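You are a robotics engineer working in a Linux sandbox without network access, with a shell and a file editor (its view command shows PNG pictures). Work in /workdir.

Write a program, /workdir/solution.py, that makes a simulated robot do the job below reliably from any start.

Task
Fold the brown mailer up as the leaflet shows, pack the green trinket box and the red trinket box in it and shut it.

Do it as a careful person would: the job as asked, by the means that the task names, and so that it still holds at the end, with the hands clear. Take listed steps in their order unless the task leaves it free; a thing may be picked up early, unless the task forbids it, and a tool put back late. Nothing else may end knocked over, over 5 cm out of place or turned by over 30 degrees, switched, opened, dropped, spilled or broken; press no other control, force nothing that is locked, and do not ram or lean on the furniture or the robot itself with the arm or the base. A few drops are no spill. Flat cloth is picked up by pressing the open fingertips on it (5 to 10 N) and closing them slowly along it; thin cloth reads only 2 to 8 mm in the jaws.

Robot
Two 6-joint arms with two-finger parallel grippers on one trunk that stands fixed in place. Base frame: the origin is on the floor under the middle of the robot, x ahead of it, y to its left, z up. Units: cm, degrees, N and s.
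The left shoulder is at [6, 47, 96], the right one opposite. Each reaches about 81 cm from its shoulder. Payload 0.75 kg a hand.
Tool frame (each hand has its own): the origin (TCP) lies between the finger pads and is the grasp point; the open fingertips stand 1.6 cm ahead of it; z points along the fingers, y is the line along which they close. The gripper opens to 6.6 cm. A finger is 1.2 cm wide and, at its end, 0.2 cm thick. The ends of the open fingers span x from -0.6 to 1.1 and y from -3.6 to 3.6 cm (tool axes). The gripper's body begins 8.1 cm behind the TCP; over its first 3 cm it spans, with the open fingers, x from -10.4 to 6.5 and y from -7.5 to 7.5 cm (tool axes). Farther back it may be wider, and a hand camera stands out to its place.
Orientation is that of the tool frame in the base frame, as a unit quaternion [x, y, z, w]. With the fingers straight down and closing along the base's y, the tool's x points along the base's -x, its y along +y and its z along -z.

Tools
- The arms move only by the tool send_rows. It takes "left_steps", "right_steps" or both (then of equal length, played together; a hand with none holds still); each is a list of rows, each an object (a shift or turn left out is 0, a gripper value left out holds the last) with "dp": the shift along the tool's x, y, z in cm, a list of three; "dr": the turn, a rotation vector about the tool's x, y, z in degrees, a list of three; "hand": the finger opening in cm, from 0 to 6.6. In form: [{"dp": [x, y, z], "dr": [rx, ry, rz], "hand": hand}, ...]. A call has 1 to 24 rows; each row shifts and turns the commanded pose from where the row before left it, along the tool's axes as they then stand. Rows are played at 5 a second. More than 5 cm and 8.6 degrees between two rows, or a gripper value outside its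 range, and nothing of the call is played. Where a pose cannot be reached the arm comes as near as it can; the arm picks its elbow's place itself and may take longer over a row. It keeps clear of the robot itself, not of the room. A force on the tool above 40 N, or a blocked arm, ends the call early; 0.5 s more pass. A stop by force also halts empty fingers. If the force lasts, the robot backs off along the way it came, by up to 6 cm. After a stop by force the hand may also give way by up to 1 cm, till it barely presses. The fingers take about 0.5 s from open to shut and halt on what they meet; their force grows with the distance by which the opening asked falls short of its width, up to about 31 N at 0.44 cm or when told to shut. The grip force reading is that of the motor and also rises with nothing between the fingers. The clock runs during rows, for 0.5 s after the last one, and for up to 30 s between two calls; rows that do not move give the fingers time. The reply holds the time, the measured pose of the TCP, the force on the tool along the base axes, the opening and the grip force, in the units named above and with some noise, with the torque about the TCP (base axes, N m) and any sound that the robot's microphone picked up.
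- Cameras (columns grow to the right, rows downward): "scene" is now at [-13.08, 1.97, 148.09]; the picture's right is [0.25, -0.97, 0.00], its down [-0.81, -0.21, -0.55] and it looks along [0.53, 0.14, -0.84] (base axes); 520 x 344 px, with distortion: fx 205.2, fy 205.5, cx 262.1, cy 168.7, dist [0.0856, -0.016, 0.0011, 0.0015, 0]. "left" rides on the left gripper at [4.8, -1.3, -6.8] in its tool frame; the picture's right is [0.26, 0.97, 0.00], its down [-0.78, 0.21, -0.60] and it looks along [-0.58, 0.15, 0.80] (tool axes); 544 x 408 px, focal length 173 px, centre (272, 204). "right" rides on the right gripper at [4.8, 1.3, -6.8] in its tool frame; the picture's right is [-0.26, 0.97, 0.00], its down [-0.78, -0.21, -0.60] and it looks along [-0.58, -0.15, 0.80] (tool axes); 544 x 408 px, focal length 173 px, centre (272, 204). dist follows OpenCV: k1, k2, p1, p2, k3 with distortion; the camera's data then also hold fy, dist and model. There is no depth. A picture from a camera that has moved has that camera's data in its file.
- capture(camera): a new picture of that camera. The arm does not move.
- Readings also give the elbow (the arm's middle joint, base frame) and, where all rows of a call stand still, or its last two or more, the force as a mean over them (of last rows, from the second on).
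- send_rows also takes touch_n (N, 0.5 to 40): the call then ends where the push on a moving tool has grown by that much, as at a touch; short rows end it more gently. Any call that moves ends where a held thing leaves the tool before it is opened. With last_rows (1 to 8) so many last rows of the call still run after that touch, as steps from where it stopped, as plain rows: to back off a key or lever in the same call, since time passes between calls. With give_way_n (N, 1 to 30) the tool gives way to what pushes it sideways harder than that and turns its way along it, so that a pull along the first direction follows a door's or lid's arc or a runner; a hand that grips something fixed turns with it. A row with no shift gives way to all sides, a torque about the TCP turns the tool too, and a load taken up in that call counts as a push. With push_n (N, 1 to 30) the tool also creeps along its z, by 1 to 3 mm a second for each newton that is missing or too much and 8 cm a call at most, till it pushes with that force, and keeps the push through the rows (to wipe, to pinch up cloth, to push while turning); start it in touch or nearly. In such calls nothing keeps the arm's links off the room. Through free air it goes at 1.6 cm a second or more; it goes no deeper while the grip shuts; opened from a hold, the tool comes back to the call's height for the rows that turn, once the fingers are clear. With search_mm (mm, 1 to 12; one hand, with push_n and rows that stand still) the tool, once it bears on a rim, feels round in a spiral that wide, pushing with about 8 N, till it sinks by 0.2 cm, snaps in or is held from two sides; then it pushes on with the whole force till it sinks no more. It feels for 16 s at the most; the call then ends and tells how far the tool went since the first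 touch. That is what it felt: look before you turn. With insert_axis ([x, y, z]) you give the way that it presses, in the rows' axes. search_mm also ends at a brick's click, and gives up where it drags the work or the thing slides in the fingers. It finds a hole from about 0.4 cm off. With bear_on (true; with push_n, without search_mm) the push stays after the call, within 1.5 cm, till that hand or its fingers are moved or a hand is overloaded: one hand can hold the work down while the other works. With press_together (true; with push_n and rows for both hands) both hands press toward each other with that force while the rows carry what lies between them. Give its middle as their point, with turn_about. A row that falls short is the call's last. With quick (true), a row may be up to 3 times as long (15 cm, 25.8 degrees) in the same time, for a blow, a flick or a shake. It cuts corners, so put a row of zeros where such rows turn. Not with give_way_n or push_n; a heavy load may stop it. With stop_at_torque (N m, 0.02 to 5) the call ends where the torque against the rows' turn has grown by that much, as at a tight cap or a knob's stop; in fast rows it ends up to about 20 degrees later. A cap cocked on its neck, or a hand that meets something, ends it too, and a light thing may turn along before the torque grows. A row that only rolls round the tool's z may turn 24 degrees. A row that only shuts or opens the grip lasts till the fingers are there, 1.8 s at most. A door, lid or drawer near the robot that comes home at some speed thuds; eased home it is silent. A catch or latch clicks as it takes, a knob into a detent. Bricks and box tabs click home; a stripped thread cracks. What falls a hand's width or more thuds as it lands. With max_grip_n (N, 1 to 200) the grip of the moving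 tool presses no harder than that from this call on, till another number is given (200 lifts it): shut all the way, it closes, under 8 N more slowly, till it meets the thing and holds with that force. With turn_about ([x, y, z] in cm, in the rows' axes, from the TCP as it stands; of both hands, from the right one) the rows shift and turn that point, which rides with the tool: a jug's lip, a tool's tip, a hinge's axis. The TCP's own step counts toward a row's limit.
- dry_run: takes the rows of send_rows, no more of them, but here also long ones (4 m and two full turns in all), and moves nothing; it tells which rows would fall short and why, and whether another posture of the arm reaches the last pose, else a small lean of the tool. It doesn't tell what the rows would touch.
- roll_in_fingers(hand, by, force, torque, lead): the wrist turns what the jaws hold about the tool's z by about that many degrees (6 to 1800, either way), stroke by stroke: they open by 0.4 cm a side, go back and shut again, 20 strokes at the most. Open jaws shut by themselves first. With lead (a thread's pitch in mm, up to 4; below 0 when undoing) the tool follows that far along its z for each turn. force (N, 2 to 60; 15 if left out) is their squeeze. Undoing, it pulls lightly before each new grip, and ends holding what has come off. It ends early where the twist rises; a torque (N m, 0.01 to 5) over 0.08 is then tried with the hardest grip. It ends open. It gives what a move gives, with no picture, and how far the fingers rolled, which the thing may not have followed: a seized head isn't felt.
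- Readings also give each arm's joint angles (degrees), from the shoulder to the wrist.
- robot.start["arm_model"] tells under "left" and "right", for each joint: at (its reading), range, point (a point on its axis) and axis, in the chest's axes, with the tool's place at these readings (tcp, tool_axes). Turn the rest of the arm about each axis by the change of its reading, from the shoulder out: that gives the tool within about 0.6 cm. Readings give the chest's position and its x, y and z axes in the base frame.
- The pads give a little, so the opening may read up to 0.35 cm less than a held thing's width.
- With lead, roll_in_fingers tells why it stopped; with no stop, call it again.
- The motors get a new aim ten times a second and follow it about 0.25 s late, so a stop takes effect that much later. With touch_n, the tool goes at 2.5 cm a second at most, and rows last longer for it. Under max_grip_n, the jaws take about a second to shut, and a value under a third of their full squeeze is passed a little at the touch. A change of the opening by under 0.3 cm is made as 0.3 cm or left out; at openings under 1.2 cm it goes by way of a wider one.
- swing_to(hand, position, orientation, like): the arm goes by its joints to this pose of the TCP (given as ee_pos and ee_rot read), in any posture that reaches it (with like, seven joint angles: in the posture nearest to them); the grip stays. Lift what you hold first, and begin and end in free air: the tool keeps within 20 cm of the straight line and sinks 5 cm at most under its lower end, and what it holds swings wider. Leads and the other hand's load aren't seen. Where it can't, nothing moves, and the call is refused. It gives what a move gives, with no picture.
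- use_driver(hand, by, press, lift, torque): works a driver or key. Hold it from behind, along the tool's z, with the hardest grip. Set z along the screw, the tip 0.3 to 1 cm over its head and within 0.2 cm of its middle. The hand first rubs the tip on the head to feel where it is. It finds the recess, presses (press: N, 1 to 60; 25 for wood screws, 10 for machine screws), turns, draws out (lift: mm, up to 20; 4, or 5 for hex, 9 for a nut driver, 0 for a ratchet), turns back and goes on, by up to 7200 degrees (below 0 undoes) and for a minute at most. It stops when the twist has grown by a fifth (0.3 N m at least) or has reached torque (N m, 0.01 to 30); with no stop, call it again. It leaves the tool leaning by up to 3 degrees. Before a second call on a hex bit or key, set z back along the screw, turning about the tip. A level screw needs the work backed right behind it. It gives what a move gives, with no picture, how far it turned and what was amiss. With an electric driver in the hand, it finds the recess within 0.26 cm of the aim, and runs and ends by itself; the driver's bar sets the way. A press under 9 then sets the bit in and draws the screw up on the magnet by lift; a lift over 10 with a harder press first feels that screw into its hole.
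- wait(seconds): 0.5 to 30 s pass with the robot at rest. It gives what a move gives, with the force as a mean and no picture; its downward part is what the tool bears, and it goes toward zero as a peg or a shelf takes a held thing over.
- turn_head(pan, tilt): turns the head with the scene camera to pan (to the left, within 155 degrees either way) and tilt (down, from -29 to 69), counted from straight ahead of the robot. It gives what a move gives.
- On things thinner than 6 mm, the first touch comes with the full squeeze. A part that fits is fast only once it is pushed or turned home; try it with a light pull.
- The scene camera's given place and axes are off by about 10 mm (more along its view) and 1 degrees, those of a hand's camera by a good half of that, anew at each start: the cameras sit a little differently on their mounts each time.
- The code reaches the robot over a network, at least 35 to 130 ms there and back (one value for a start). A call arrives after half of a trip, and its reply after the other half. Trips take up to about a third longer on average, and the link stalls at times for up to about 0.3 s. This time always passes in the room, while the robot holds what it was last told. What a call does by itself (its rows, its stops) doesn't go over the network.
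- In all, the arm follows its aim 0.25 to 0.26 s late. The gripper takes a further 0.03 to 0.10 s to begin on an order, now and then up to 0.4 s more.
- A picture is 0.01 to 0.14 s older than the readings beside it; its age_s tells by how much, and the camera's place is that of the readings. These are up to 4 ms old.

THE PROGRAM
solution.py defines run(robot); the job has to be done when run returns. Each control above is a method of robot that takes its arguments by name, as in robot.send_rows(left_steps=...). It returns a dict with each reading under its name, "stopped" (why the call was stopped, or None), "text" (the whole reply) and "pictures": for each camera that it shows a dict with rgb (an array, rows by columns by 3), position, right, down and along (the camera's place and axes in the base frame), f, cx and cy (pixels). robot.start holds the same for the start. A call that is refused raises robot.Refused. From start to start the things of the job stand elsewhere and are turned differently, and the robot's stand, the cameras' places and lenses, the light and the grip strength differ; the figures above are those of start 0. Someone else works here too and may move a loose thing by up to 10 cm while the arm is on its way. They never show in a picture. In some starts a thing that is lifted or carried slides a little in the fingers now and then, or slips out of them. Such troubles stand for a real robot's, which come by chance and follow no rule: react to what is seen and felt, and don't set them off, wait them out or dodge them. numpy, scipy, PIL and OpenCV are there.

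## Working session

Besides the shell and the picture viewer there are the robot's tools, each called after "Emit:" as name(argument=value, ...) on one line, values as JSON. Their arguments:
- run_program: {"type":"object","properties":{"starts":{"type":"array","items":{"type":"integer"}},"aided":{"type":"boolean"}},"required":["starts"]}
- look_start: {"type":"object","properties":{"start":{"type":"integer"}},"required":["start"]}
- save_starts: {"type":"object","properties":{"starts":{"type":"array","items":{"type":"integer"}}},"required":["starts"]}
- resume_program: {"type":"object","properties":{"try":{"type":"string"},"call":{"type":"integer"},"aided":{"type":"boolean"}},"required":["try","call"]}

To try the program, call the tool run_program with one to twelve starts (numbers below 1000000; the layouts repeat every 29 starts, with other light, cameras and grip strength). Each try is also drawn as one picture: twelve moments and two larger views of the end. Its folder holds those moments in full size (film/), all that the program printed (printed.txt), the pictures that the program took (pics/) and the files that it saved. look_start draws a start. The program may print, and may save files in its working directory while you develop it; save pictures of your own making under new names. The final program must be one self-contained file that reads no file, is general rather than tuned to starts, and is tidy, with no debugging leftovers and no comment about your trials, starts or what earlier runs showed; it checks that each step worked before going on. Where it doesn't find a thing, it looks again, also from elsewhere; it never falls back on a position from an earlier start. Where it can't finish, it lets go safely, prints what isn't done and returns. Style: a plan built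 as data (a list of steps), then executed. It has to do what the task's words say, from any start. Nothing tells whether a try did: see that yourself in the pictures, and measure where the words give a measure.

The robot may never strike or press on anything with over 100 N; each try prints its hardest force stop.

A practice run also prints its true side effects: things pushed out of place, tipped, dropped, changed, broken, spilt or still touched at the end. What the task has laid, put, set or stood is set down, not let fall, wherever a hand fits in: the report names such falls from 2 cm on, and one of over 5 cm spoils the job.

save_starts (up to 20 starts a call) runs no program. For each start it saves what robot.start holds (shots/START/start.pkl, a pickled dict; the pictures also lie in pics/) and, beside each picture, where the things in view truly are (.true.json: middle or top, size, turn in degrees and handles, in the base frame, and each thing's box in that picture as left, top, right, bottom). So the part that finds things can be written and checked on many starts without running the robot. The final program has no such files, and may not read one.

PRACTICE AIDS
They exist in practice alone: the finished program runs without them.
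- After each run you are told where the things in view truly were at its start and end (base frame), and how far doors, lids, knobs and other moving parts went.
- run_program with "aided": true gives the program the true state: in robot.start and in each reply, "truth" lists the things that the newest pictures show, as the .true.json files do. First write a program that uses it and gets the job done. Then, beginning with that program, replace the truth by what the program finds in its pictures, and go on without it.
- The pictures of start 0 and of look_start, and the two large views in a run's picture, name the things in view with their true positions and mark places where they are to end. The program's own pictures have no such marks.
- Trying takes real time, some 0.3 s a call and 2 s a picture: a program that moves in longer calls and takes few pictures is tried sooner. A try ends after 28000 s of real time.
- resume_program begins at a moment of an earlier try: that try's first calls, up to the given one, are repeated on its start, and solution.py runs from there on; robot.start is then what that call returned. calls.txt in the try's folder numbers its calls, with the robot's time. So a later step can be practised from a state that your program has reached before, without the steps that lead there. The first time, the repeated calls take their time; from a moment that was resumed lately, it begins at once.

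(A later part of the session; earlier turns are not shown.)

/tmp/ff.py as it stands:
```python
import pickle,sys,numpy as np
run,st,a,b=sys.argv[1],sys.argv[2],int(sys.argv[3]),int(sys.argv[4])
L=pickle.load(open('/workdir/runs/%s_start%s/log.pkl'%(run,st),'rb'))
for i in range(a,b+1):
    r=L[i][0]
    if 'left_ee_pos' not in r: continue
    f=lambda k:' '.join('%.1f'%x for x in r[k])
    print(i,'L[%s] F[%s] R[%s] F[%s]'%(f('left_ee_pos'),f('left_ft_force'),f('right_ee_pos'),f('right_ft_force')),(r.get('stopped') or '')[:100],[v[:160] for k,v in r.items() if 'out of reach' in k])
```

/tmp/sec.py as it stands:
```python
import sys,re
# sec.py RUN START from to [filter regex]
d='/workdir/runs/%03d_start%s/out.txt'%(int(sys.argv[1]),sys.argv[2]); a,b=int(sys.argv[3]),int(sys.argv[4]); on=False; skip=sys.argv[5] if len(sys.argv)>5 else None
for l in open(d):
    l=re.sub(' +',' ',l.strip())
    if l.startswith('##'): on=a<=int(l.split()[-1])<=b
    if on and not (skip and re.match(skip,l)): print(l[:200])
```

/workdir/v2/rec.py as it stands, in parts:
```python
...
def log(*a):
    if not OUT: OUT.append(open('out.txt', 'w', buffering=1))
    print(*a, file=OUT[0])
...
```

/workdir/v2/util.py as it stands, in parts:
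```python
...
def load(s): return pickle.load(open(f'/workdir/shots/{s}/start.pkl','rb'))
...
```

```bash
cd /workdir; python3 /tmp/sec.py 061 20 200 246 | cut -c1-260 | tail -12; python3 /tmp/ff.py 061 20 228 256 | cut -c1-250; python3 - <<'E'
import pickle,numpy as np
L=pickle.load(open('/workdir/runs/061_start20/log.pkl','rb'))
for c in (228,229,230,231,232,233,240,249,250,251,252): print(c,L[c][0].get('left_joint angles'),np.round(L[c][1]['left'][1],1))
E
```

```text
HELD UP a pose is out of reach
STOP ["row 1 (row 1: the arm would meet the robot's body; short by 2.6 cm and 2.0 degrees)"]
STOP ["row 1 (row 1: the arm would meet the robot's body; short by 2.4 cm and 5.0 degrees)"]
HELD UP a pose is out of reach
STOP ["row 1 (row 1: the arm would meet the robot's body; short by 2.5 cm and 2.0 degrees)"]
STOP ["row 1 (row 1: the arm would meet the robot's body; short by 2.4 cm and 5.0 degrees)"]
HELD UP a pose is out of reach
STOP ["row 1 (row 1: the arm would meet the robot's body; short by 2.5 cm and 2.0 degrees)"]
STOP ["row 1 (row 1: the arm would meet the robot's body; short by 2.4 cm and 5.0 degrees)"]
HELD UP a pose is out of reach
STOP ["row 1 (row 1: the arm would meet the robot's body; short by 2.7 cm and 2.0 degrees)"]
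=> |42.5 8.9 -73 | fit 0.2 0.0 0.2 [224, 38, 138]
228 L[46.0 10.1 75.4] F[5.2 7.1 21.9] R[33.7 4.9 76.0] F[-21.4 -13.4 2.3]  []
229 L[46.0 10.1 75.6] F[-3.7 2.6 1.3] R[34.4 4.6 76.3] F[3.1 4.3 -0.1] stopped in row 4 (left hand): the force on the tool passed its limit at 40 N (the readings are from  []
230 L[46.0 10.0 75.6] F[-3.2 2.8 0.0] R[28.8 6.6 76.1] F[0.3 -2.4 1.4]  []
231 L[47.1 11.2 81.0] F[0.1 -0.2 -3.0] R[28.8 6.6 76.0] F[-0.5 -3.1 -0.2]  []
232 L[47.1 11.2 81.0] F[0.1 -0.6 -3.1] R[28.1 6.8 76.0] F[5.3 5.8 4.0]  ["row 1 (row 1: the arm would meet the robot's body; short by 0.5 cm and 0.0 degrees)"]
233 L[47.1 11.2 81.1] F[0.5 -0.4 -2.2] R[28.1 6.8 76.0] F[5.9 6.4 4.0]  ["row 1 (row 1: the arm would meet the robot's body; short by 2.4 cm and 5.0 degrees)"]
234 L[47.1 11.2 81.1] F[1.2 -1.2 -1.8] R[28.1 6.8 76.0] F[5.9 5.0 3.0]  ["row 1 (row 1: the arm would meet the robot's body; short by 2.3 cm and 2.0 degrees)"]
235 L[32.7 18.3 94.1] F[3.1 -1.9 -0.2] R[28.1 6.8 76.0] F[5.5 5.1 3.4]  []
236 L[32.4 18.4 93.5] F[-2.5 1.4 -0.3] R[28.1 6.8 76.0] F[4.7 5.4 2.7]  []
237 L[32.4 18.4 93.4] F[-3.0 1.5 -0.6] R[28.1 6.8 76.0] F[4.2 5.4 2.7]  ["row 1 (row 1: the arm would meet the robot's body; short by 2.1 cm and 5.0 degrees)"]
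238 L[32.4 18.4 93.4] F[-2.1 1.1 -2.1] R[27.9 6.8 76.0] F[2.7 1.0 2.6]  ["row 1 (row 1: the arm would meet the robot's body; short by 2.6 cm and 2.0 degrees)"]
239 L[32.4 18.4 93.4] F[-3.3 1.0 -0.4] R[27.9 6.9 76.0] F[2.2 -0.5 2.2]  ["row 1 (row 1: the arm would meet the robot's body; short by 2.4 cm and 5.0 degrees)"]
240 L[32.5 18.4 93.4] F[-2.8 1.1 -0.7] R[27.9 6.9 76.0] F[3.2 0.4 3.1]  ["row 1 (row 1: the arm would meet the robot's body; short by 2.5 cm and 2.0 degrees)"]
241 L[32.5 18.4 93.4] F[-2.9 1.1 0.2] R[27.9 6.9 76.0] F[2.7 0.8 1.9]  ["row 1 (row 1: the arm would meet the robot's body; short by 2.4 cm and 5.0 degrees)"]
242 L[32.5 18.4 93.4] F[-2.0 0.4 -0.1] R[27.9 6.9 76.0] F[2.2 1.2 1.8]  ["row 1 (row 1: the arm would meet the robot's body; short by 2.5 cm and 2.0 degrees)"]
243 L[32.5 18.4 93.4] F[-3.3 1.5 0.7] R[27.8 6.9 76.0] F[2.4 0.3 2.3]  ["row 1 (row 1: the arm would meet the robot's body; short by 2.4 cm and 5.0 degrees)"]
244 L[32.5 18.4 93.5] F[-2.5 1.5 0.5] R[27.8 6.9 76.0] F[2.7 0.2 2.5]  ["row 1 (row 1: the arm would meet the robot's body; short by 2.7 cm and 2.0 degrees)"]
248 L[32.6 18.4 93.5] F[-1.2 0.9 0.1] R[27.7 6.9 76.0] F[2.5 1.3 2.2]  ["row 1 (row 1: the arm would meet the robot's body; short by 2.0 cm and 5.0 degrees)"]
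249 L[32.6 18.4 93.5] F[-1.2 0.1 -0.3] R[26.7 7.1 76.0] F[-1.4 -5.0 0.2]  ["row 1 (row 1: the arm would meet the robot's body; short by 2.4 cm and 2.0 degrees)"]
250 L[32.6 18.4 93.5] F[-1.7 -0.2 -0.5] R[26.7 7.1 76.0] F[-1.6 -4.6 0.5]  ["row 1 (row 1: the arm would meet the robot's body; short by 2.7 cm and 2.0 degrees)"]
251 L[32.6 18.4 93.5] F[-0.2 0.4 1.0] R[26.7 7.1 76.0] F[-1.2 -4.5 0.7]  ["row 1 (row 1: the arm would meet the robot's body; short by 2.4 cm and 5.0 degrees)"]
252 L[32.6 18.4 93.5] F[-0.6 0.5 0.4] R[26.7 7.1 76.0] F[-0.5 -3.8 2.9]  ["row 1 (row 1: the arm would meet the robot's body; short by 2.6 cm and 2.0 degrees)"]
253 L[30.5 19.0 98.3] F[0.3 0.5 -3.0] R[26.7 7.1 76.0] F[-0.8 -4.5 1.2]  []
254 L[30.5 19.0 98.4] F[0.5 -0.3 -2.3] R[26.7 7.1 76.0] F[-1.1 -4.1 2.3]  ["row 1 (row 1: the arm would meet the robot's body; short by 2.2 cm and 5.0 degrees)"]
255 L[30.5 18.9 98.4] F[0.7 1.2 -1.8] R[26.7 7.1 76.0] F[0.0 -4.2 2.6]  ["row 1 (row 1: the arm would meet the robot's body; short by 2.8 cm and 2.0 degrees)"]
256 L[30.5 18.9 98.4] F[0.0 0.3 -2.3] R[26.7 7.1 76.0] F[-0.2 -4.6 2.8]  ["row 1 (row 1: the arm would meet the robot's body; short by 2.2 cm and 5.0 degrees)"]
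228 [38.7, 54.1, 0.0, 63.2, 12.3, 63.8, 43.6] [38.6 54.1 63.1 12.4 64.2 43.7]
229 [38.7, 54.0, 0.0, 63.0, 12.5, 64.3, 43.6] [38.6 54.1 63.1 12.4 64.2 43.7]
230 [38.7, 54.0, 0.0, 62.9, 12.4, 64.2, 43.7] [38.6 54.  63.  12.5 64.3 43.6]
231 [37.1, 48.8, 0.0, 62.0, 11.6, 70.1, 43.8] [37.2 48.9 60.9 11.6 71.4 44.2]
232 [37.1, 48.8, 0.0, 62.0, 11.6, 70.2, 43.8] [37.2 48.9 60.9 11.6 71.4 44.2]
233 [37.1, 48.8, 0.0, 62.0, 11.6, 70.2, 43.8] [37.2 48.9 60.9 11.6 71.4 44.2]
240 [42.7, -3.9, 0.0, 125.0, 16.6, 32.2, -5.5] [ 42.8  -4.1 124.5  16.   32.3  -4.8]
249 [42.6, -3.8, 0.0, 124.7, 16.6, 32.2, -5.5] [ 42.8  -4.1 124.5  16.   32.3  -4.8]
250 [42.6, -3.8, 0.0, 124.7, 16.6, 32.2, -5.5] [ 42.8  -4.1 124.5  16.   32.3  -4.8]
251 [42.6, -3.8, 0.0, 124.7, 16.6, 32.2, -5.5] [ 42.8  -4.1 124.5  16.   32.3  -4.8]
252 [42.6, -3.8, 0.0, 124.7, 16.6, 32.2, -5.5] [ 42.8  -4.1 124.5  16.   32.3  -4.8]
```

```bash
cd /workdir; cat v2/lid.py; python3 /tmp/sec.py 061 1 975 1066 | cut -c1-200 | head -90
```

```text
def wing_options(rig, m, wing):
    shapes = [m.copy(**{wing: t}) for t in angles_to(m[wing], 172, 18)]
    turns = [(lean / 100, lambda R, shape, lean=lean: rot(lean * ramp(shape[wing], 0, 170) * np.cross(shape.axes(wing)[:, 2], UP)) @ R) for lean in (18, 32)]
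    return round_options(rig, m, wing, (hand_of(wing) * 10.6, 18.9), shapes, turns, (0, 14, 28, 42))
def lid_holds(a, m, cloud, spots):
    """The jaws reach over the tuck flap, take the upright lid and press it down."""
    def make(x, R):
        p = m.at('L', x, 20.6)
        return [Mark(p - 7.5 * R[:, 2], R, 2.6, m, alone=True), Mark(p, R, 2.6, m, ('L', 'T'), alone=True), Mark(p, R, 0.3, cloud, ('L', 'T'))]
    for (cost, x), side, flip in itertools.product(spots, (0, 15, -15, 28, -28, 40, -40), (1, -1)):
        yield option(cost + (side / 40) ** 2, a, make, x, m.axes('L') @ rot([0, 0, side]) @ frame([0, -1, 0], y=[0, 0, flip]))
def plan_wing(rig, w, wing):
    spots = [(0.08 * x, -hand_of(wing) * x) for x in (0, 2, 4)]
    return choose_pair(rig, w, wing_options(rig, w.m, wing), lambda a, stroke: lid_holds(a, w.m, joined([k.m for k in stroke.marks]), spots))
def fold_wing(rig, w, stroke, wing): push_round(rig, w, stroke, wing, lambda m: wing_options(rig, m, wing), 12)

TUCK_BEND = (0, 0), (5, 11), (8, 24), (8, 39), (8, 54), (8, 69), (8, 82), (6, 62), (3, 42)
def plan_tuck(rig, w):
    """The jaws take the tuck flap of the upright lid and bend it forward."""
    m = w.m; shapes = [m.copy(L=max(lid, m['L']), T=max(flap, m['T'])) for lid, flap in TUCK_BEND]
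    def make(x, side, flip):
        marks = []
        for i, shape in enumerate(shapes):
            R = shape.axes('T') @ rot([0, 0, side]) @ frame([0, -1, 0], y=[0, 0, flip]); p, crease = shape.at('T', x, 23.9), shape.at('T', x, 21.91)
            rest = m if i < 7 else m.copy(T=38); lid, flap = (moment(n, shape[n], rest[n]) for n in 'LT')
            _, y, z = (crease - shape.at('L', x, 10.94)) @ m.R; down = 8 * ramp(shape['L'], 60, 5); force = m.R @ [0, (flap - lid - down * y) / z, -down]
            marks.append(Mark(p, R, 0.3, shape, ('T',), wrench(force, moment=(flap - np.cross(p - crease, force) @ m.R[:, 0]) * m.R[:, 0])))
        first, last = marks[0], marks[-1]
        return [Mark(first.p - 5 * first.R[:, 2], first.R, 2.6, m), Mark(first.p, first.R, 2.6, m, ('T',)), *marks, Mark(last.p - 5 * last.R[:, 2], last.R, 2.6, last.m)]
    return choose(w, [option(0.1 * abs(x) + (side / 50) ** 2, a, make, x, side, flip)
                      for a, x, side, flip in itertools.product(rig.arms, (0, 3, -3), (0, 10, -10, 20, -20, 35, -35, 50, -50, 60, -60), (1, -1))])
def fold_tuck(rig, w, stroke):
    a = stroke.arm; begin(rig, w, stroke); take(rig, a, stroke.marks[1]); trace(rig, a, 'grip', True)
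    follow(rig, a, gripping(stroke.marks[2:-1]), 0); release(rig, a, 2.6, 5.5)

SPAN = 3.2
BENDING = (8, 46), (12, 56), (14, 68), (15, 80), (15, 92), (15, 103)
LOWERING = (17, 114), (27, 114), (37, 114), (46, 114), (54, 114), (61, 114), (67, 114), (72, 113)
PRESSING = (72, 102, 26, 4.6), (73, 100, 12, 5.6), (75, 98, 0, 6.2), (83, 94, 0, 6.2), (91, 89, 0, 6.2)
def fingertip_mark(shape, panel, y, R, opening, finger, force):
    return Mark(bearing(shape, panel, 0, y, R, opening, finger), R, opening, shape, ('L', 'T', 'F'), wrench(force, R[:, 1] * finger * opening / 2))
def squeezing_mark(shape, attitude, tighter=0.0):
    """The jaws hold the corner between the lid and its tuck flap, and bear straight down on it."""
    flap, lid = shape.at('T', 0, 21.91 + SPAN, -THICK / 2), shape.at('L', 0, 21.91 - SPAN, -THICK / 2); middle = (flap + lid) / 2
    tilt = shape.R @ rot([shape['L'] + shape['T'] / 2 - 90, 0, 0]); down = min(6.0, 23 / ((shape.at('L', 0, 10.94) - middle) @ shape.R[:, 1]))
    return Mark(middle - lowest(attitude, 0) * tilt[:, 2], tilt @ attitude, np.linalg.norm(flap - lid) - 0.15 - tighter, shape, ('L', 'T', 'F'), -down * UP)
def plan_lid(rig, w):
    """The open jaws straddle the tuck flap's crease. The front finger bends the flap under, and the jaws carry it down inside the front wall.
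    Then the rear finger presses the lid home."""
    m = w.m; bending = [m] + [m.copy(L=max(lid, m['L'] + lid / 4), T=flap) for lid, flap in BENDING if flap > m['T'] + 4]; lowest_lid = bending[-1]['L'] + 2
    lowering = [m.copy(L=max(lid, lowest_lid), T=flap) for lid, flap in LOWERING]
    def make(side, flip, first):
        attitude = rot([0, side, 0]) @ frame(-UP, y=[0, flip, 0]); tilted = lambda tilt: m.R @ rot([tilt, 0, 0]) @ attitude
        marks = [fingertip_mark(shape, 'T', 21.91 + SPAN, tilted(max(first, shape['L'] - 30)), 4.6, -flip, bending_force(m, shape, 'LT', shape.at('T', 0, 21.91 + SPAN), softness=0.05)) for shape in bending]
        marks += [squeezing_mark(shape, attitude) for shape in lowering]
        marks += [fingertip_mark(m.copy(L=lid, T=flap), 'L', 21.91 - SPAN, tilted(tilt), opening, flip, -4 * UP) for lid, flap, tilt, opening in PRESSING]
        start, R = marks[0].p + m.axes('T') @ [0, 0, -0.8], marks[0].R
        return [Mark(start - 3 * R[:, 2], R, 4.6, m), Mark(start, R, 4.6, m, ('T',)), *marks]
    return choose(w, [option((side / 40) ** 2 + (first + 15) / 20, a, make, side, flip, first)
                      for a, side, flip, first in itertools.product(rig.arms, (0, 10, -10, 20, -20, 30, -30, 40, -40), (1, -1), (-15, -8))])
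def shut_lid(rig, w, stroke):
    a, marks = stroke.arm, stroke.marks; gripped, last = len(marks) - len(LOWERING) - len(PRESSING), marks[-1]; halfway = gripped + 4
    begin(rig, w, stroke); rig.move(a, [marks[1]], speed=1.5); rig.settle(a); follow(rig, a, marks[2:gripped], 1.5, max_grip_n=200); follow(rig, a, marks[gripped:halfway], 1.0)
    w.m = marks[halfway - 1].m; glance(rig, w, L=6, T=12); log('    seen L %.0f T %.0f' % (w.m['L'], w.m['T']))
    if a.squeeze < 2.5: raise Slipped('the tuck flap has left the jaws')
    follow(rig, a, marks[halfway:], 2.0); rig.move(a, [pushing(last, 3 * last.load)], speed=0.4); trace(rig, a, 'press', True); withdraw(rig, a, 4 * UP)
def plan_press(rig, w):
    m, shut = w.m, w.m.copy(L=91, T=89)
    def make(R):
        return [Mark(bearing(m, 'L', 0, 19, R) + 3 * UP, R, 0, m), Mark(bearing(shut, 'L', 0, 19, R), R, 0, shut, ('L', 'T'))]
    efforts = [(lean, a, R, reach_cost(a, m.at('L', 0, 19), R)) for a in rig.arms for lean, R in attitudes((0, 14), 90)]
    return choose(w, [option(lean / 20, a, make, R, counted=effort) for lean, a, R, effort in efforts if effort < 3])
def press_lid(rig, w, stroke):
    """The shut fingers press the lid down near its front edge."""
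    hold_down(rig, w, stroke, 10); trace(rig, stroke.arm, 'pressed', True); let_go(rig, stroke)
## fold the tuck flap 1002
plan left cost 0.0 gap 1.00 z[0.0 0.0 -1.0] x[-1.0 0.0 0.0]
grip l1014 [0.1 5.7 18.5] e[1 1 1] F[5 4 0] o0.2 g23 |37.9 8.6 -78
f x[0 0 0] l1015 [0.1 5.5 18.4] e[1 -1 1] F[-3 -1 0] o0.2 g23
f x[0 0 0] l1016 [0.1 4.2 18.3] e[1 1 1] F[4 1 6] o0.2 g23 L=5 T=10
f x[0 0 0] l1017 [0.1 3.0 18.0] e[1 -1 1] F[5 0 6] o0.2 g23 L=9 T=20 |37.8 8.5 -77
f x[0 0 0] l1018 [0.2 2.5 17.7] e[2 -2 1] F[2 0 8] o0.2 g23 T=36
f x[0 0 0] l1019 [0.2 2.2 17.2] e[2 -2 0] F[2 0 7] o0.2 g23 T=52
f x[0 0 0] l1020 [0.2 2.0 16.7] e[2 -1 1] F[3 -2 7] o0.2 g23 T=68
f x[0 0 0] l1021 [0.1 2.0 16.2] e[1 -1 0] F[-1 -2 8] o0.2 g23 T=81 |37.9 8.7 -77
f x[0 0 0] l1022 [0.0 2.5 17.0] e[0 -1 0] F[0 -1 3] o0.2 g23 L=8 T=61
f x[0 0 0] l1023 [0.0 3.5 17.8] e[0 -2 0] F[0 -1 5] o0.2 g22 L=4 T=42
mis [16, 13, 14] 1
=> B=90 F=90 lbe=90 lfe=90 li=88 lw=91 lo=90 lt=92 rbe=90 rfe=90 ri=89 rw=93 ro=90 rt=90 T=39 |37.8 8.8 -77 | fit 0.0 0.0 -0.3 [198, 260, 114]
## tuck the lid in 1032
plan left cost 0.1 gap 1.00 z[0.2 -0.3 -1.0] x[-1.0 0.0 -0.2]
f x[0 0 0] l1045 [0.2 6.0 18.4] e[2 1 0] F[8 6 0] o4.6 g0 L=1
f x[-1 -1 0] l1046 [0.3 3.8 17.8] e[3 1 0] F[6 6 1] o4.6 g0 L=8 T=43 |37.6 8.6 -77
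f x[-1 -1 0] l1047 [0.2 2.7 17.0] e[2 1 0] F[5 5 2] o4.6 g0 L=12 T=55
f x[-1 -1 0] l1048 [0.2 2.0 16.2] e[2 2 1] F[7 4 3] o4.6 g0 L=13 T=67
f x[-1 -1 0] l1049 [0.2 1.9 15.7] e[2 3 4] F[3 1 6] o4.6 g1 T=76
f x[-1 -1 0] l1050 [0.2 1.8 14.5] e[2 1 -1] F[3 0 6] o4.6 g1 L=16 T=98
f x[-1 -1 0] l1051 [0.0 1.8 13.6] e[0 -1 -4] F[-1 -4 5] o4.7 g1 L=17 T=113
f x[0 0 0] l1052 [0.1 1.8 13.4] e[1 2 0] F[-1 1 7] o3.5 g3 L=14 T=122
f x[-1 -1 0] l1053 [0.3 0.5 12.6] e[3 2 0] F[6 4 2] o3.6 g3 L=21 T=125 |37.2 8.4 -77
f x[-1 0 0] l1054 [0.3 -0.7 11.8] e[3 3 2] F[3 2 3] o3.6 g2 L=30
f x[-1 0 0] l1055 [0.4 -1.5 10.9] e[4 3 4] F[3 3 2] o3.5 g2 L=39
glance | fit -0.1 0.0 -0.6 [110, 132, 110] T-9
seen L 40 T 117
TROUBLE the tuck flap has left the jaws
mis [19, 12, 12] 3
=> B=91 F=90 lbe=90 lfe=90 li=88 lw=91 lo=90 lt=92 L=18 rbe=90 rfe=90 ri=89 rw=93 ro=90 rt=90 T=71 |35.7 8.3 -74 | fit 0.1 0.0 0.0 [177, 224, 163] T-6
## tuck the lid in 1066
plan left cost 0.6 gap 0.53 z[0.0 -0.2 -1.0] x[-1.0 0.0 0.0]
f x[0 0 0] l1076 [0.0 1.1 15.9] e[0 0 1] F[1 1 2] o4.6 g0
f x[0 0 0] l1077 [0.0 0.5 14.6] e[0 2 -1] F[7 3 1] o4.6 g0 L=21 T=84
f x[0 0 0] l1078 [-0.1 0.7 14.0] e[-1 2 0] F[1 0 4] o4.6 g1 T=94
f x[0 -1 0] l1079 [-0.3 1.1 13.2] e[-3 3 -2] F[-1 -2 3] o4.6 g1 L=26 T=102 |36.4 8.7 -74
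f x[0 0 0] l1080 [-0.2 0.7 12.7] e[-2 2 -2] F[0 0 6] o3.6 g2 L=31 T=108 |36.7 8.7 -74
f x[0 0 1] l1081 [0.0 0.1 12.2] e[0 1 -3] F[5 2 2] o3.6 g2 L=35
f x[0 0 1] l1082 [0.0 -1.1 11.4] e[0 1 0] F[6 2 1] o3.6 g2 L=43 T=103 |36.5 8.5 -74
f x[0 0 1] l1083 [0.2 -2.1 10.5] e[2 -1 2] F[5 2 1] o3.6 g1 L=50 T=100 |36.5 8.3 -74
glance | fit -0.2 0.0 0.0 [130, 132, 93]
seen L 51 T 101
TROUBLE the tuck flap has left the jaws
mis [20, 7, 11] 1
=> B=91 F=90 lbe=90 lfe=90 li=88 lw=91 lo=90 lt=92 L=24 rbe=90 rfe=90 ri=89 rw=93 ro=90 rt=90 T=71 |35.2 8.3 -73 | fit -0.1 0.0 -0.1 [172, 234, 175] T+8
```

```bash
cd /workdir; for s in 8 14 17 23; do echo "--- $s"; awk '/^## tuck the lid/{p=1} /^## put the board/{p=0} p' runs/061_start$s/out.txt | sed 's/  */ /g; s/^ f x//' | cut -c1-110 | grep -v "^mis\|^ mis" | tail -n +8; done
```

```text
--- 8
[-1 -1 0] l929 [0.0 1.5 14.7] e[0 -1 0] F[2 0 5] o4.6 g1 T=92
[-1 -1 0] l930 [-0.1 1.7 13.9] e[-1 0 -2] F[-1 -3 5] o4.6 g1 L=17 T=107 |37.3 4.6 -81
[0 0 0] l931 [-0.1 1.8 13.5] e[-1 2 -1] F[-1 0 7] o3.6 g2 L=14 T=119
[0 0 0] l932 [-0.2 0.4 12.8] e[-2 2 0] F[4 5 1] o3.6 g2 L=21 T=123 |36.8 4.5 -81
[0 0 0] l933 [0.0 -0.8 11.9] e[0 2 2] F[4 3 2] o3.6 g3 L=30
[1 0 -1] l934 [0.0 -1.9 10.9] e[0 0 2] F[3 2 0] o3.5 g2 L=41
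 glance | fit -0.1 -0.2 -0.3 [106, 118, 132] T-4 
 seen L 40 T 119
[0 0 0] l938 [-0.2 -1.9 9.8] e[1 -1 2] F[1 1 5] o3.5 g3 L=50 |36.8 4.3 -81
[0 0 -1] l939 [-0.1 -2.4 8.6] e[1 -1 1] F[0 -1 4] o3.5 g3 L=59 |37.0 4.3 -81
[0 0 -1] l940 [-0.2 -2.5 7.7] e[0 1 1] F[1 0 4] o3.5 g2 L=65 T=122 |37.2 4.5 -80
[0 0 -2] l941 [-0.2 -2.5 6.9] e[0 2 1] F[1 1 4] o3.5 g3 L=70 rw=88 |37.4 4.6 -80
[0 0 -2] l942 [-0.5 -2.9 6.9] e[-2 2 -1] F[0 1 -1] o4.6 g1 L=72 T=102 |37.6 4.8 -81
[1 0 -2] l943 [-0.6 -3.7 7.1] e[-4 1 -2] F[-3 -1 1] o5.6 g1 L=74 |37.4 4.8 -80
[2 0 -1] l944 [-0.5 -4.2 7.4] e[-3 0 -3] F[-3 -1 2] o6.2 g0 L=76 T=100 |37.2 4.7 -80
[2 0 0] l945 [-0.2 -4.3 6.6] e[0 2 0] F[0 1 4] o6.2 g0 L=82 T=97
[2 0 0] l946 [-0.2 -4.4 5.6] e[0 2 0] F[0 1 3] o6.2 g0 L=91 T=89
 press l947 [-0.2 -4.5 5.5] e[0 1 -1] F[2 1 9] o6.2 g2 
 => B=91 F=89 lbe=90 lfe=90 li=90 lw=90 lo=90 lt=89 L=91 rbe=90 rfe=90 ri=90 rw=89 ro=90 rt=90 T=88 |37.2 4.6 
--- 14
[0 -1 -1] l934 [-0.2 1.8 14.7] e[-2 1 -1] F[2 0 6] o4.6 g1 T=98
[1 0 -1] l935 [-0.1 2.0 14.2] e[-1 1 1] F[-1 0 6] o4.6 g1 T=109
[0 0 0] l936 [-0.1 1.5 13.7] e[-1 -1 1] F[0 -1 6] o3.6 g1 L=14 T=119
[1 0 0] l937 [-0.3 0.8 12.9] e[-3 6 1] F[5 3 1] o3.6 g2 L=16 T=126
[1 0 -1] l938 [-0.3 -0.6 12.1] e[-3 4 4] F[3 2 3] o3.6 g2 L=26 |39.1 4.7 -72
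[1 0 -1] l939 [-0.2 -1.6 10.9] e[-2 2 3] F[5 2 2] o3.6 g3 L=37
 glance | fit 0.1 -0.1 0.4 [64, 124, 159] B-6 L+8 T-11 
 seen L 46 T 115
[0 0 0] l943 [-0.3 -1.6 9.8] e[-2 0 3] F[-1 -1 6] o3.6 g3 L=47
[1 0 -1] l944 [-0.2 -2.1 8.7] e[-1 -1 2] F[1 0 4] o3.6 g2 L=56 T=124 |39.2 4.7 -71
[1 0 -1] l945 [-0.3 -2.4 7.7] e[-2 -1 1] F[2 0 4] o3.6 g4 L=63
[2 1 -1] l946 [-0.4 -2.4 6.8] e[-3 1 0] F[-2 -1 4] o3.6 g3 L=70 T=122 |39.5 5.0 -71
[2 0 -1] l947 [-0.6 -2.9 7.1] e[-5 1 1] F[-1 0 -1] o4.4 g1 T=102 |39.5 5.2 -71
[2 0 -1] l948 [-0.7 -3.4 7.2] e[-6 2 -2] F[-1 0 -1] o5.6 g0 
[2 0 -1] l949 [-0.5 -3.8 7.6] e[-5 3 0] F[-5 -1 4] o6.2 g0 L=72 |39.3 5.1 -71
[2 0 -1] l950 [-0.3 -4.0 6.8] e[-3 4 2] F[0 1 3] o6.2 g0 L=80 T=98 |39.4 4.9 -71
[2 0 -1] l951 [-0.4 -4.1 5.7] e[-3 3 1] F[1 1 4] o6.2 g0 L=90 T=90
 press l952 [-0.5 -4.1 5.4] e[-4 3 -1] F[1 1 10] o6.2 g0 L=91 T=88 |39.2 5.0 -71
 => B=91 F=89 lbe=90 lfe=90 li=90 lw=91 lo=90 lt=90 L=91 rbe=90 rfe=90 ri=90 rw=92 ro=90 rt=89 T=88 |39.3 5.0 
--- 17
[1 0 -1] l893 [-0.1 1.8 14.6] e[-1 0 -1] F[2 0 6] o4.6 g1 T=95
[1 0 -1] l894 [-0.1 2.0 13.9] e[-1 0 -2] F[-3 -2 5] o4.6 g1 L=16 T=109
[0 0 0] l895 [-0.2 1.9 13.3] e[-2 2 -2] F[4 0 5] o3.6 g2 L=14 T=122
[1 0 0] l896 [-0.2 0.4 12.8] e[-2 0 1] F[7 3 2] o3.6 g1 L=19 T=124 |36.2 0.8 -70
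[1 0 0] l897 [-0.2 -0.8 12.0] e[-2 1 3] F[4 2 3] o3.6 g2 L=28
[1 0 -1] l898 [-0.2 -1.9 10.7] e[-2 -2 1] F[1 0 4] o3.6 g3 L=41
 glance | fit 0.0 0.1 -0.1 [116, 143, 160] 
 seen L 40 T 124
[0 0 0] l902 [-0.2 -1.7 9.8] e[-2 -2 2] F[0 0 4] o3.6 g2 L=48
[2 0 -1] l903 [-0.1 -2.2 8.8] e[-1 -2 3] F[1 -1 4] o3.6 g3 L=56 |36.4 0.8 -70
[1 0 -1] l904 [-0.1 -2.5 7.8] e[-1 -2 2] F[0 -1 3] o3.6 g3 L=63 T=122 |36.5 0.7 -69
[1 1 -1] l905 [0.0 -2.5 7.1] e[1 0 3] F[0 0 3] o3.6 g3 L=68 |36.7 0.7 -69
[1 0 -2] l906 [-0.2 -2.9 7.0] e[-1 0 0] F[6 0 -1] o4.7 g1 L=71 T=102 |36.9 1.0 -69
[1 0 -1] l907 [-0.4 -3.4 7.4] e[-3 2 1] F[2 0 0] o5.6 g0 
[2 0 -1] l908 [-0.4 -3.8 7.6] e[-4 2 -1] F[-4 0 2] o6.2 g0 L=73 |36.5 1.1 -69
[2 0 -1] l909 [-0.1 -4.1 6.7] e[-1 2 1] F[2 2 3] o6.2 g0 L=80 T=98 |36.6 0.9 -69
[2 0 -1] l910 [-0.2 -4.3 5.8] e[-1 1 3] F[2 2 4] o6.2 g0 L=88 T=91
 press l911 [-0.3 -4.3 5.5] e[-3 0 0] F[2 1 8] o6.2 g0 L=91 T=88 |36.3 1.0 -69
 => B=91 F=89 lbe=90 lfe=90 li=89 lw=90 lo=90 lt=90 L=91 rbe=90 rfe=90 ri=90 rw=89 ro=90 rt=90 T=88 |36.3 1.1 
--- 23
[-1 -1 -1] l1000 [0.1 1.8 14.7] e[1 1 0] F[2 0 5] o4.6 g1 L=15 T=94
[-1 -1 0] l1001 [0.1 1.9 14.0] e[1 0 -1] F[2 -1 6] o4.6 g1 L=17 T=108
[0 0 0] l1002 [0.1 1.6 13.6] e[1 0 0] F[-2 -2 6] o3.6 g2 L=15 T=118
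[-1 0 0] l1003 [0.1 0.5 12.8] e[1 3 1] F[4 5 1] o3.6 g1 L=22 T=122 |38.9 4.6 -85
[-1 -1 0] l1004 [0.3 -0.7 12.0] e[3 2 4] F[3 4 2] o3.6 g2 L=30 |38.8 4.4 -85
[-1 -1 0] l1005 [0.3 -1.7 11.0] e[3 2 5] F[2 2 2] o3.6 g3 L=40
 glance | fit -0.1 -0.1 -0.2 [78, 141, 222] T-4 
 seen L 40 T 117
[0 0 0] l1009 [0.1 -1.7 10.1] e[4 1 6] F[4 3 1] o3.6 g3 L=48
[-1 0 -1] l1010 [0.2 -2.5 8.7] e[4 -2 2] F[1 0 4] o3.6 g3 L=58 T=118
[-2 -1 -1] l1011 [0.1 -2.6 7.7] e[4 -1 1] F[2 0 4] o3.6 g3 L=65 |39.1 4.3 -84
[-2 -1 0] l1012 [0.0 -2.6 7.1] e[3 2 3] F[1 0 3] o3.6 g3 L=70 T=116 |39.4 4.5 -84
[-2 -1 0] l1013 [-0.3 -3.0 7.0] e[0 2 0] F[0 0 0] o4.6 g1 L=71 T=102 |39.5 4.8 -84
[-2 -1 0] l1014 [-0.4 -3.8 7.0] e[-1 1 -3] F[-4 -1 2] o5.6 g1 L=74 |39.2 4.8 -84
[-2 -1 1] l1015 [-0.3 -4.2 7.5] e[0 1 -2] F[-3 -2 2] o6.2 g0 |39.0 4.8 -84
[-1 -1 1] l1016 [-0.1 -4.3 6.8] e[2 2 2] F[1 1 3] o6.2 g1 L=81 T=97
[-2 -1 1] l1017 [-0.1 -4.4 5.6] e[2 3 1] F[0 1 3] o6.2 g0 L=90 T=89
 press l1018 [-0.1 -4.5 5.5] e[2 1 0] F[4 3 4] o6.2 g0 
 => B=91 F=89 lbe=90 lfe=90 li=90 lw=90 lo=90 lt=90 L=91 rbe=90 rfe=90 ri=91 rw=91 ro=90 rt=88 T=88 |38.9 4.7 
```

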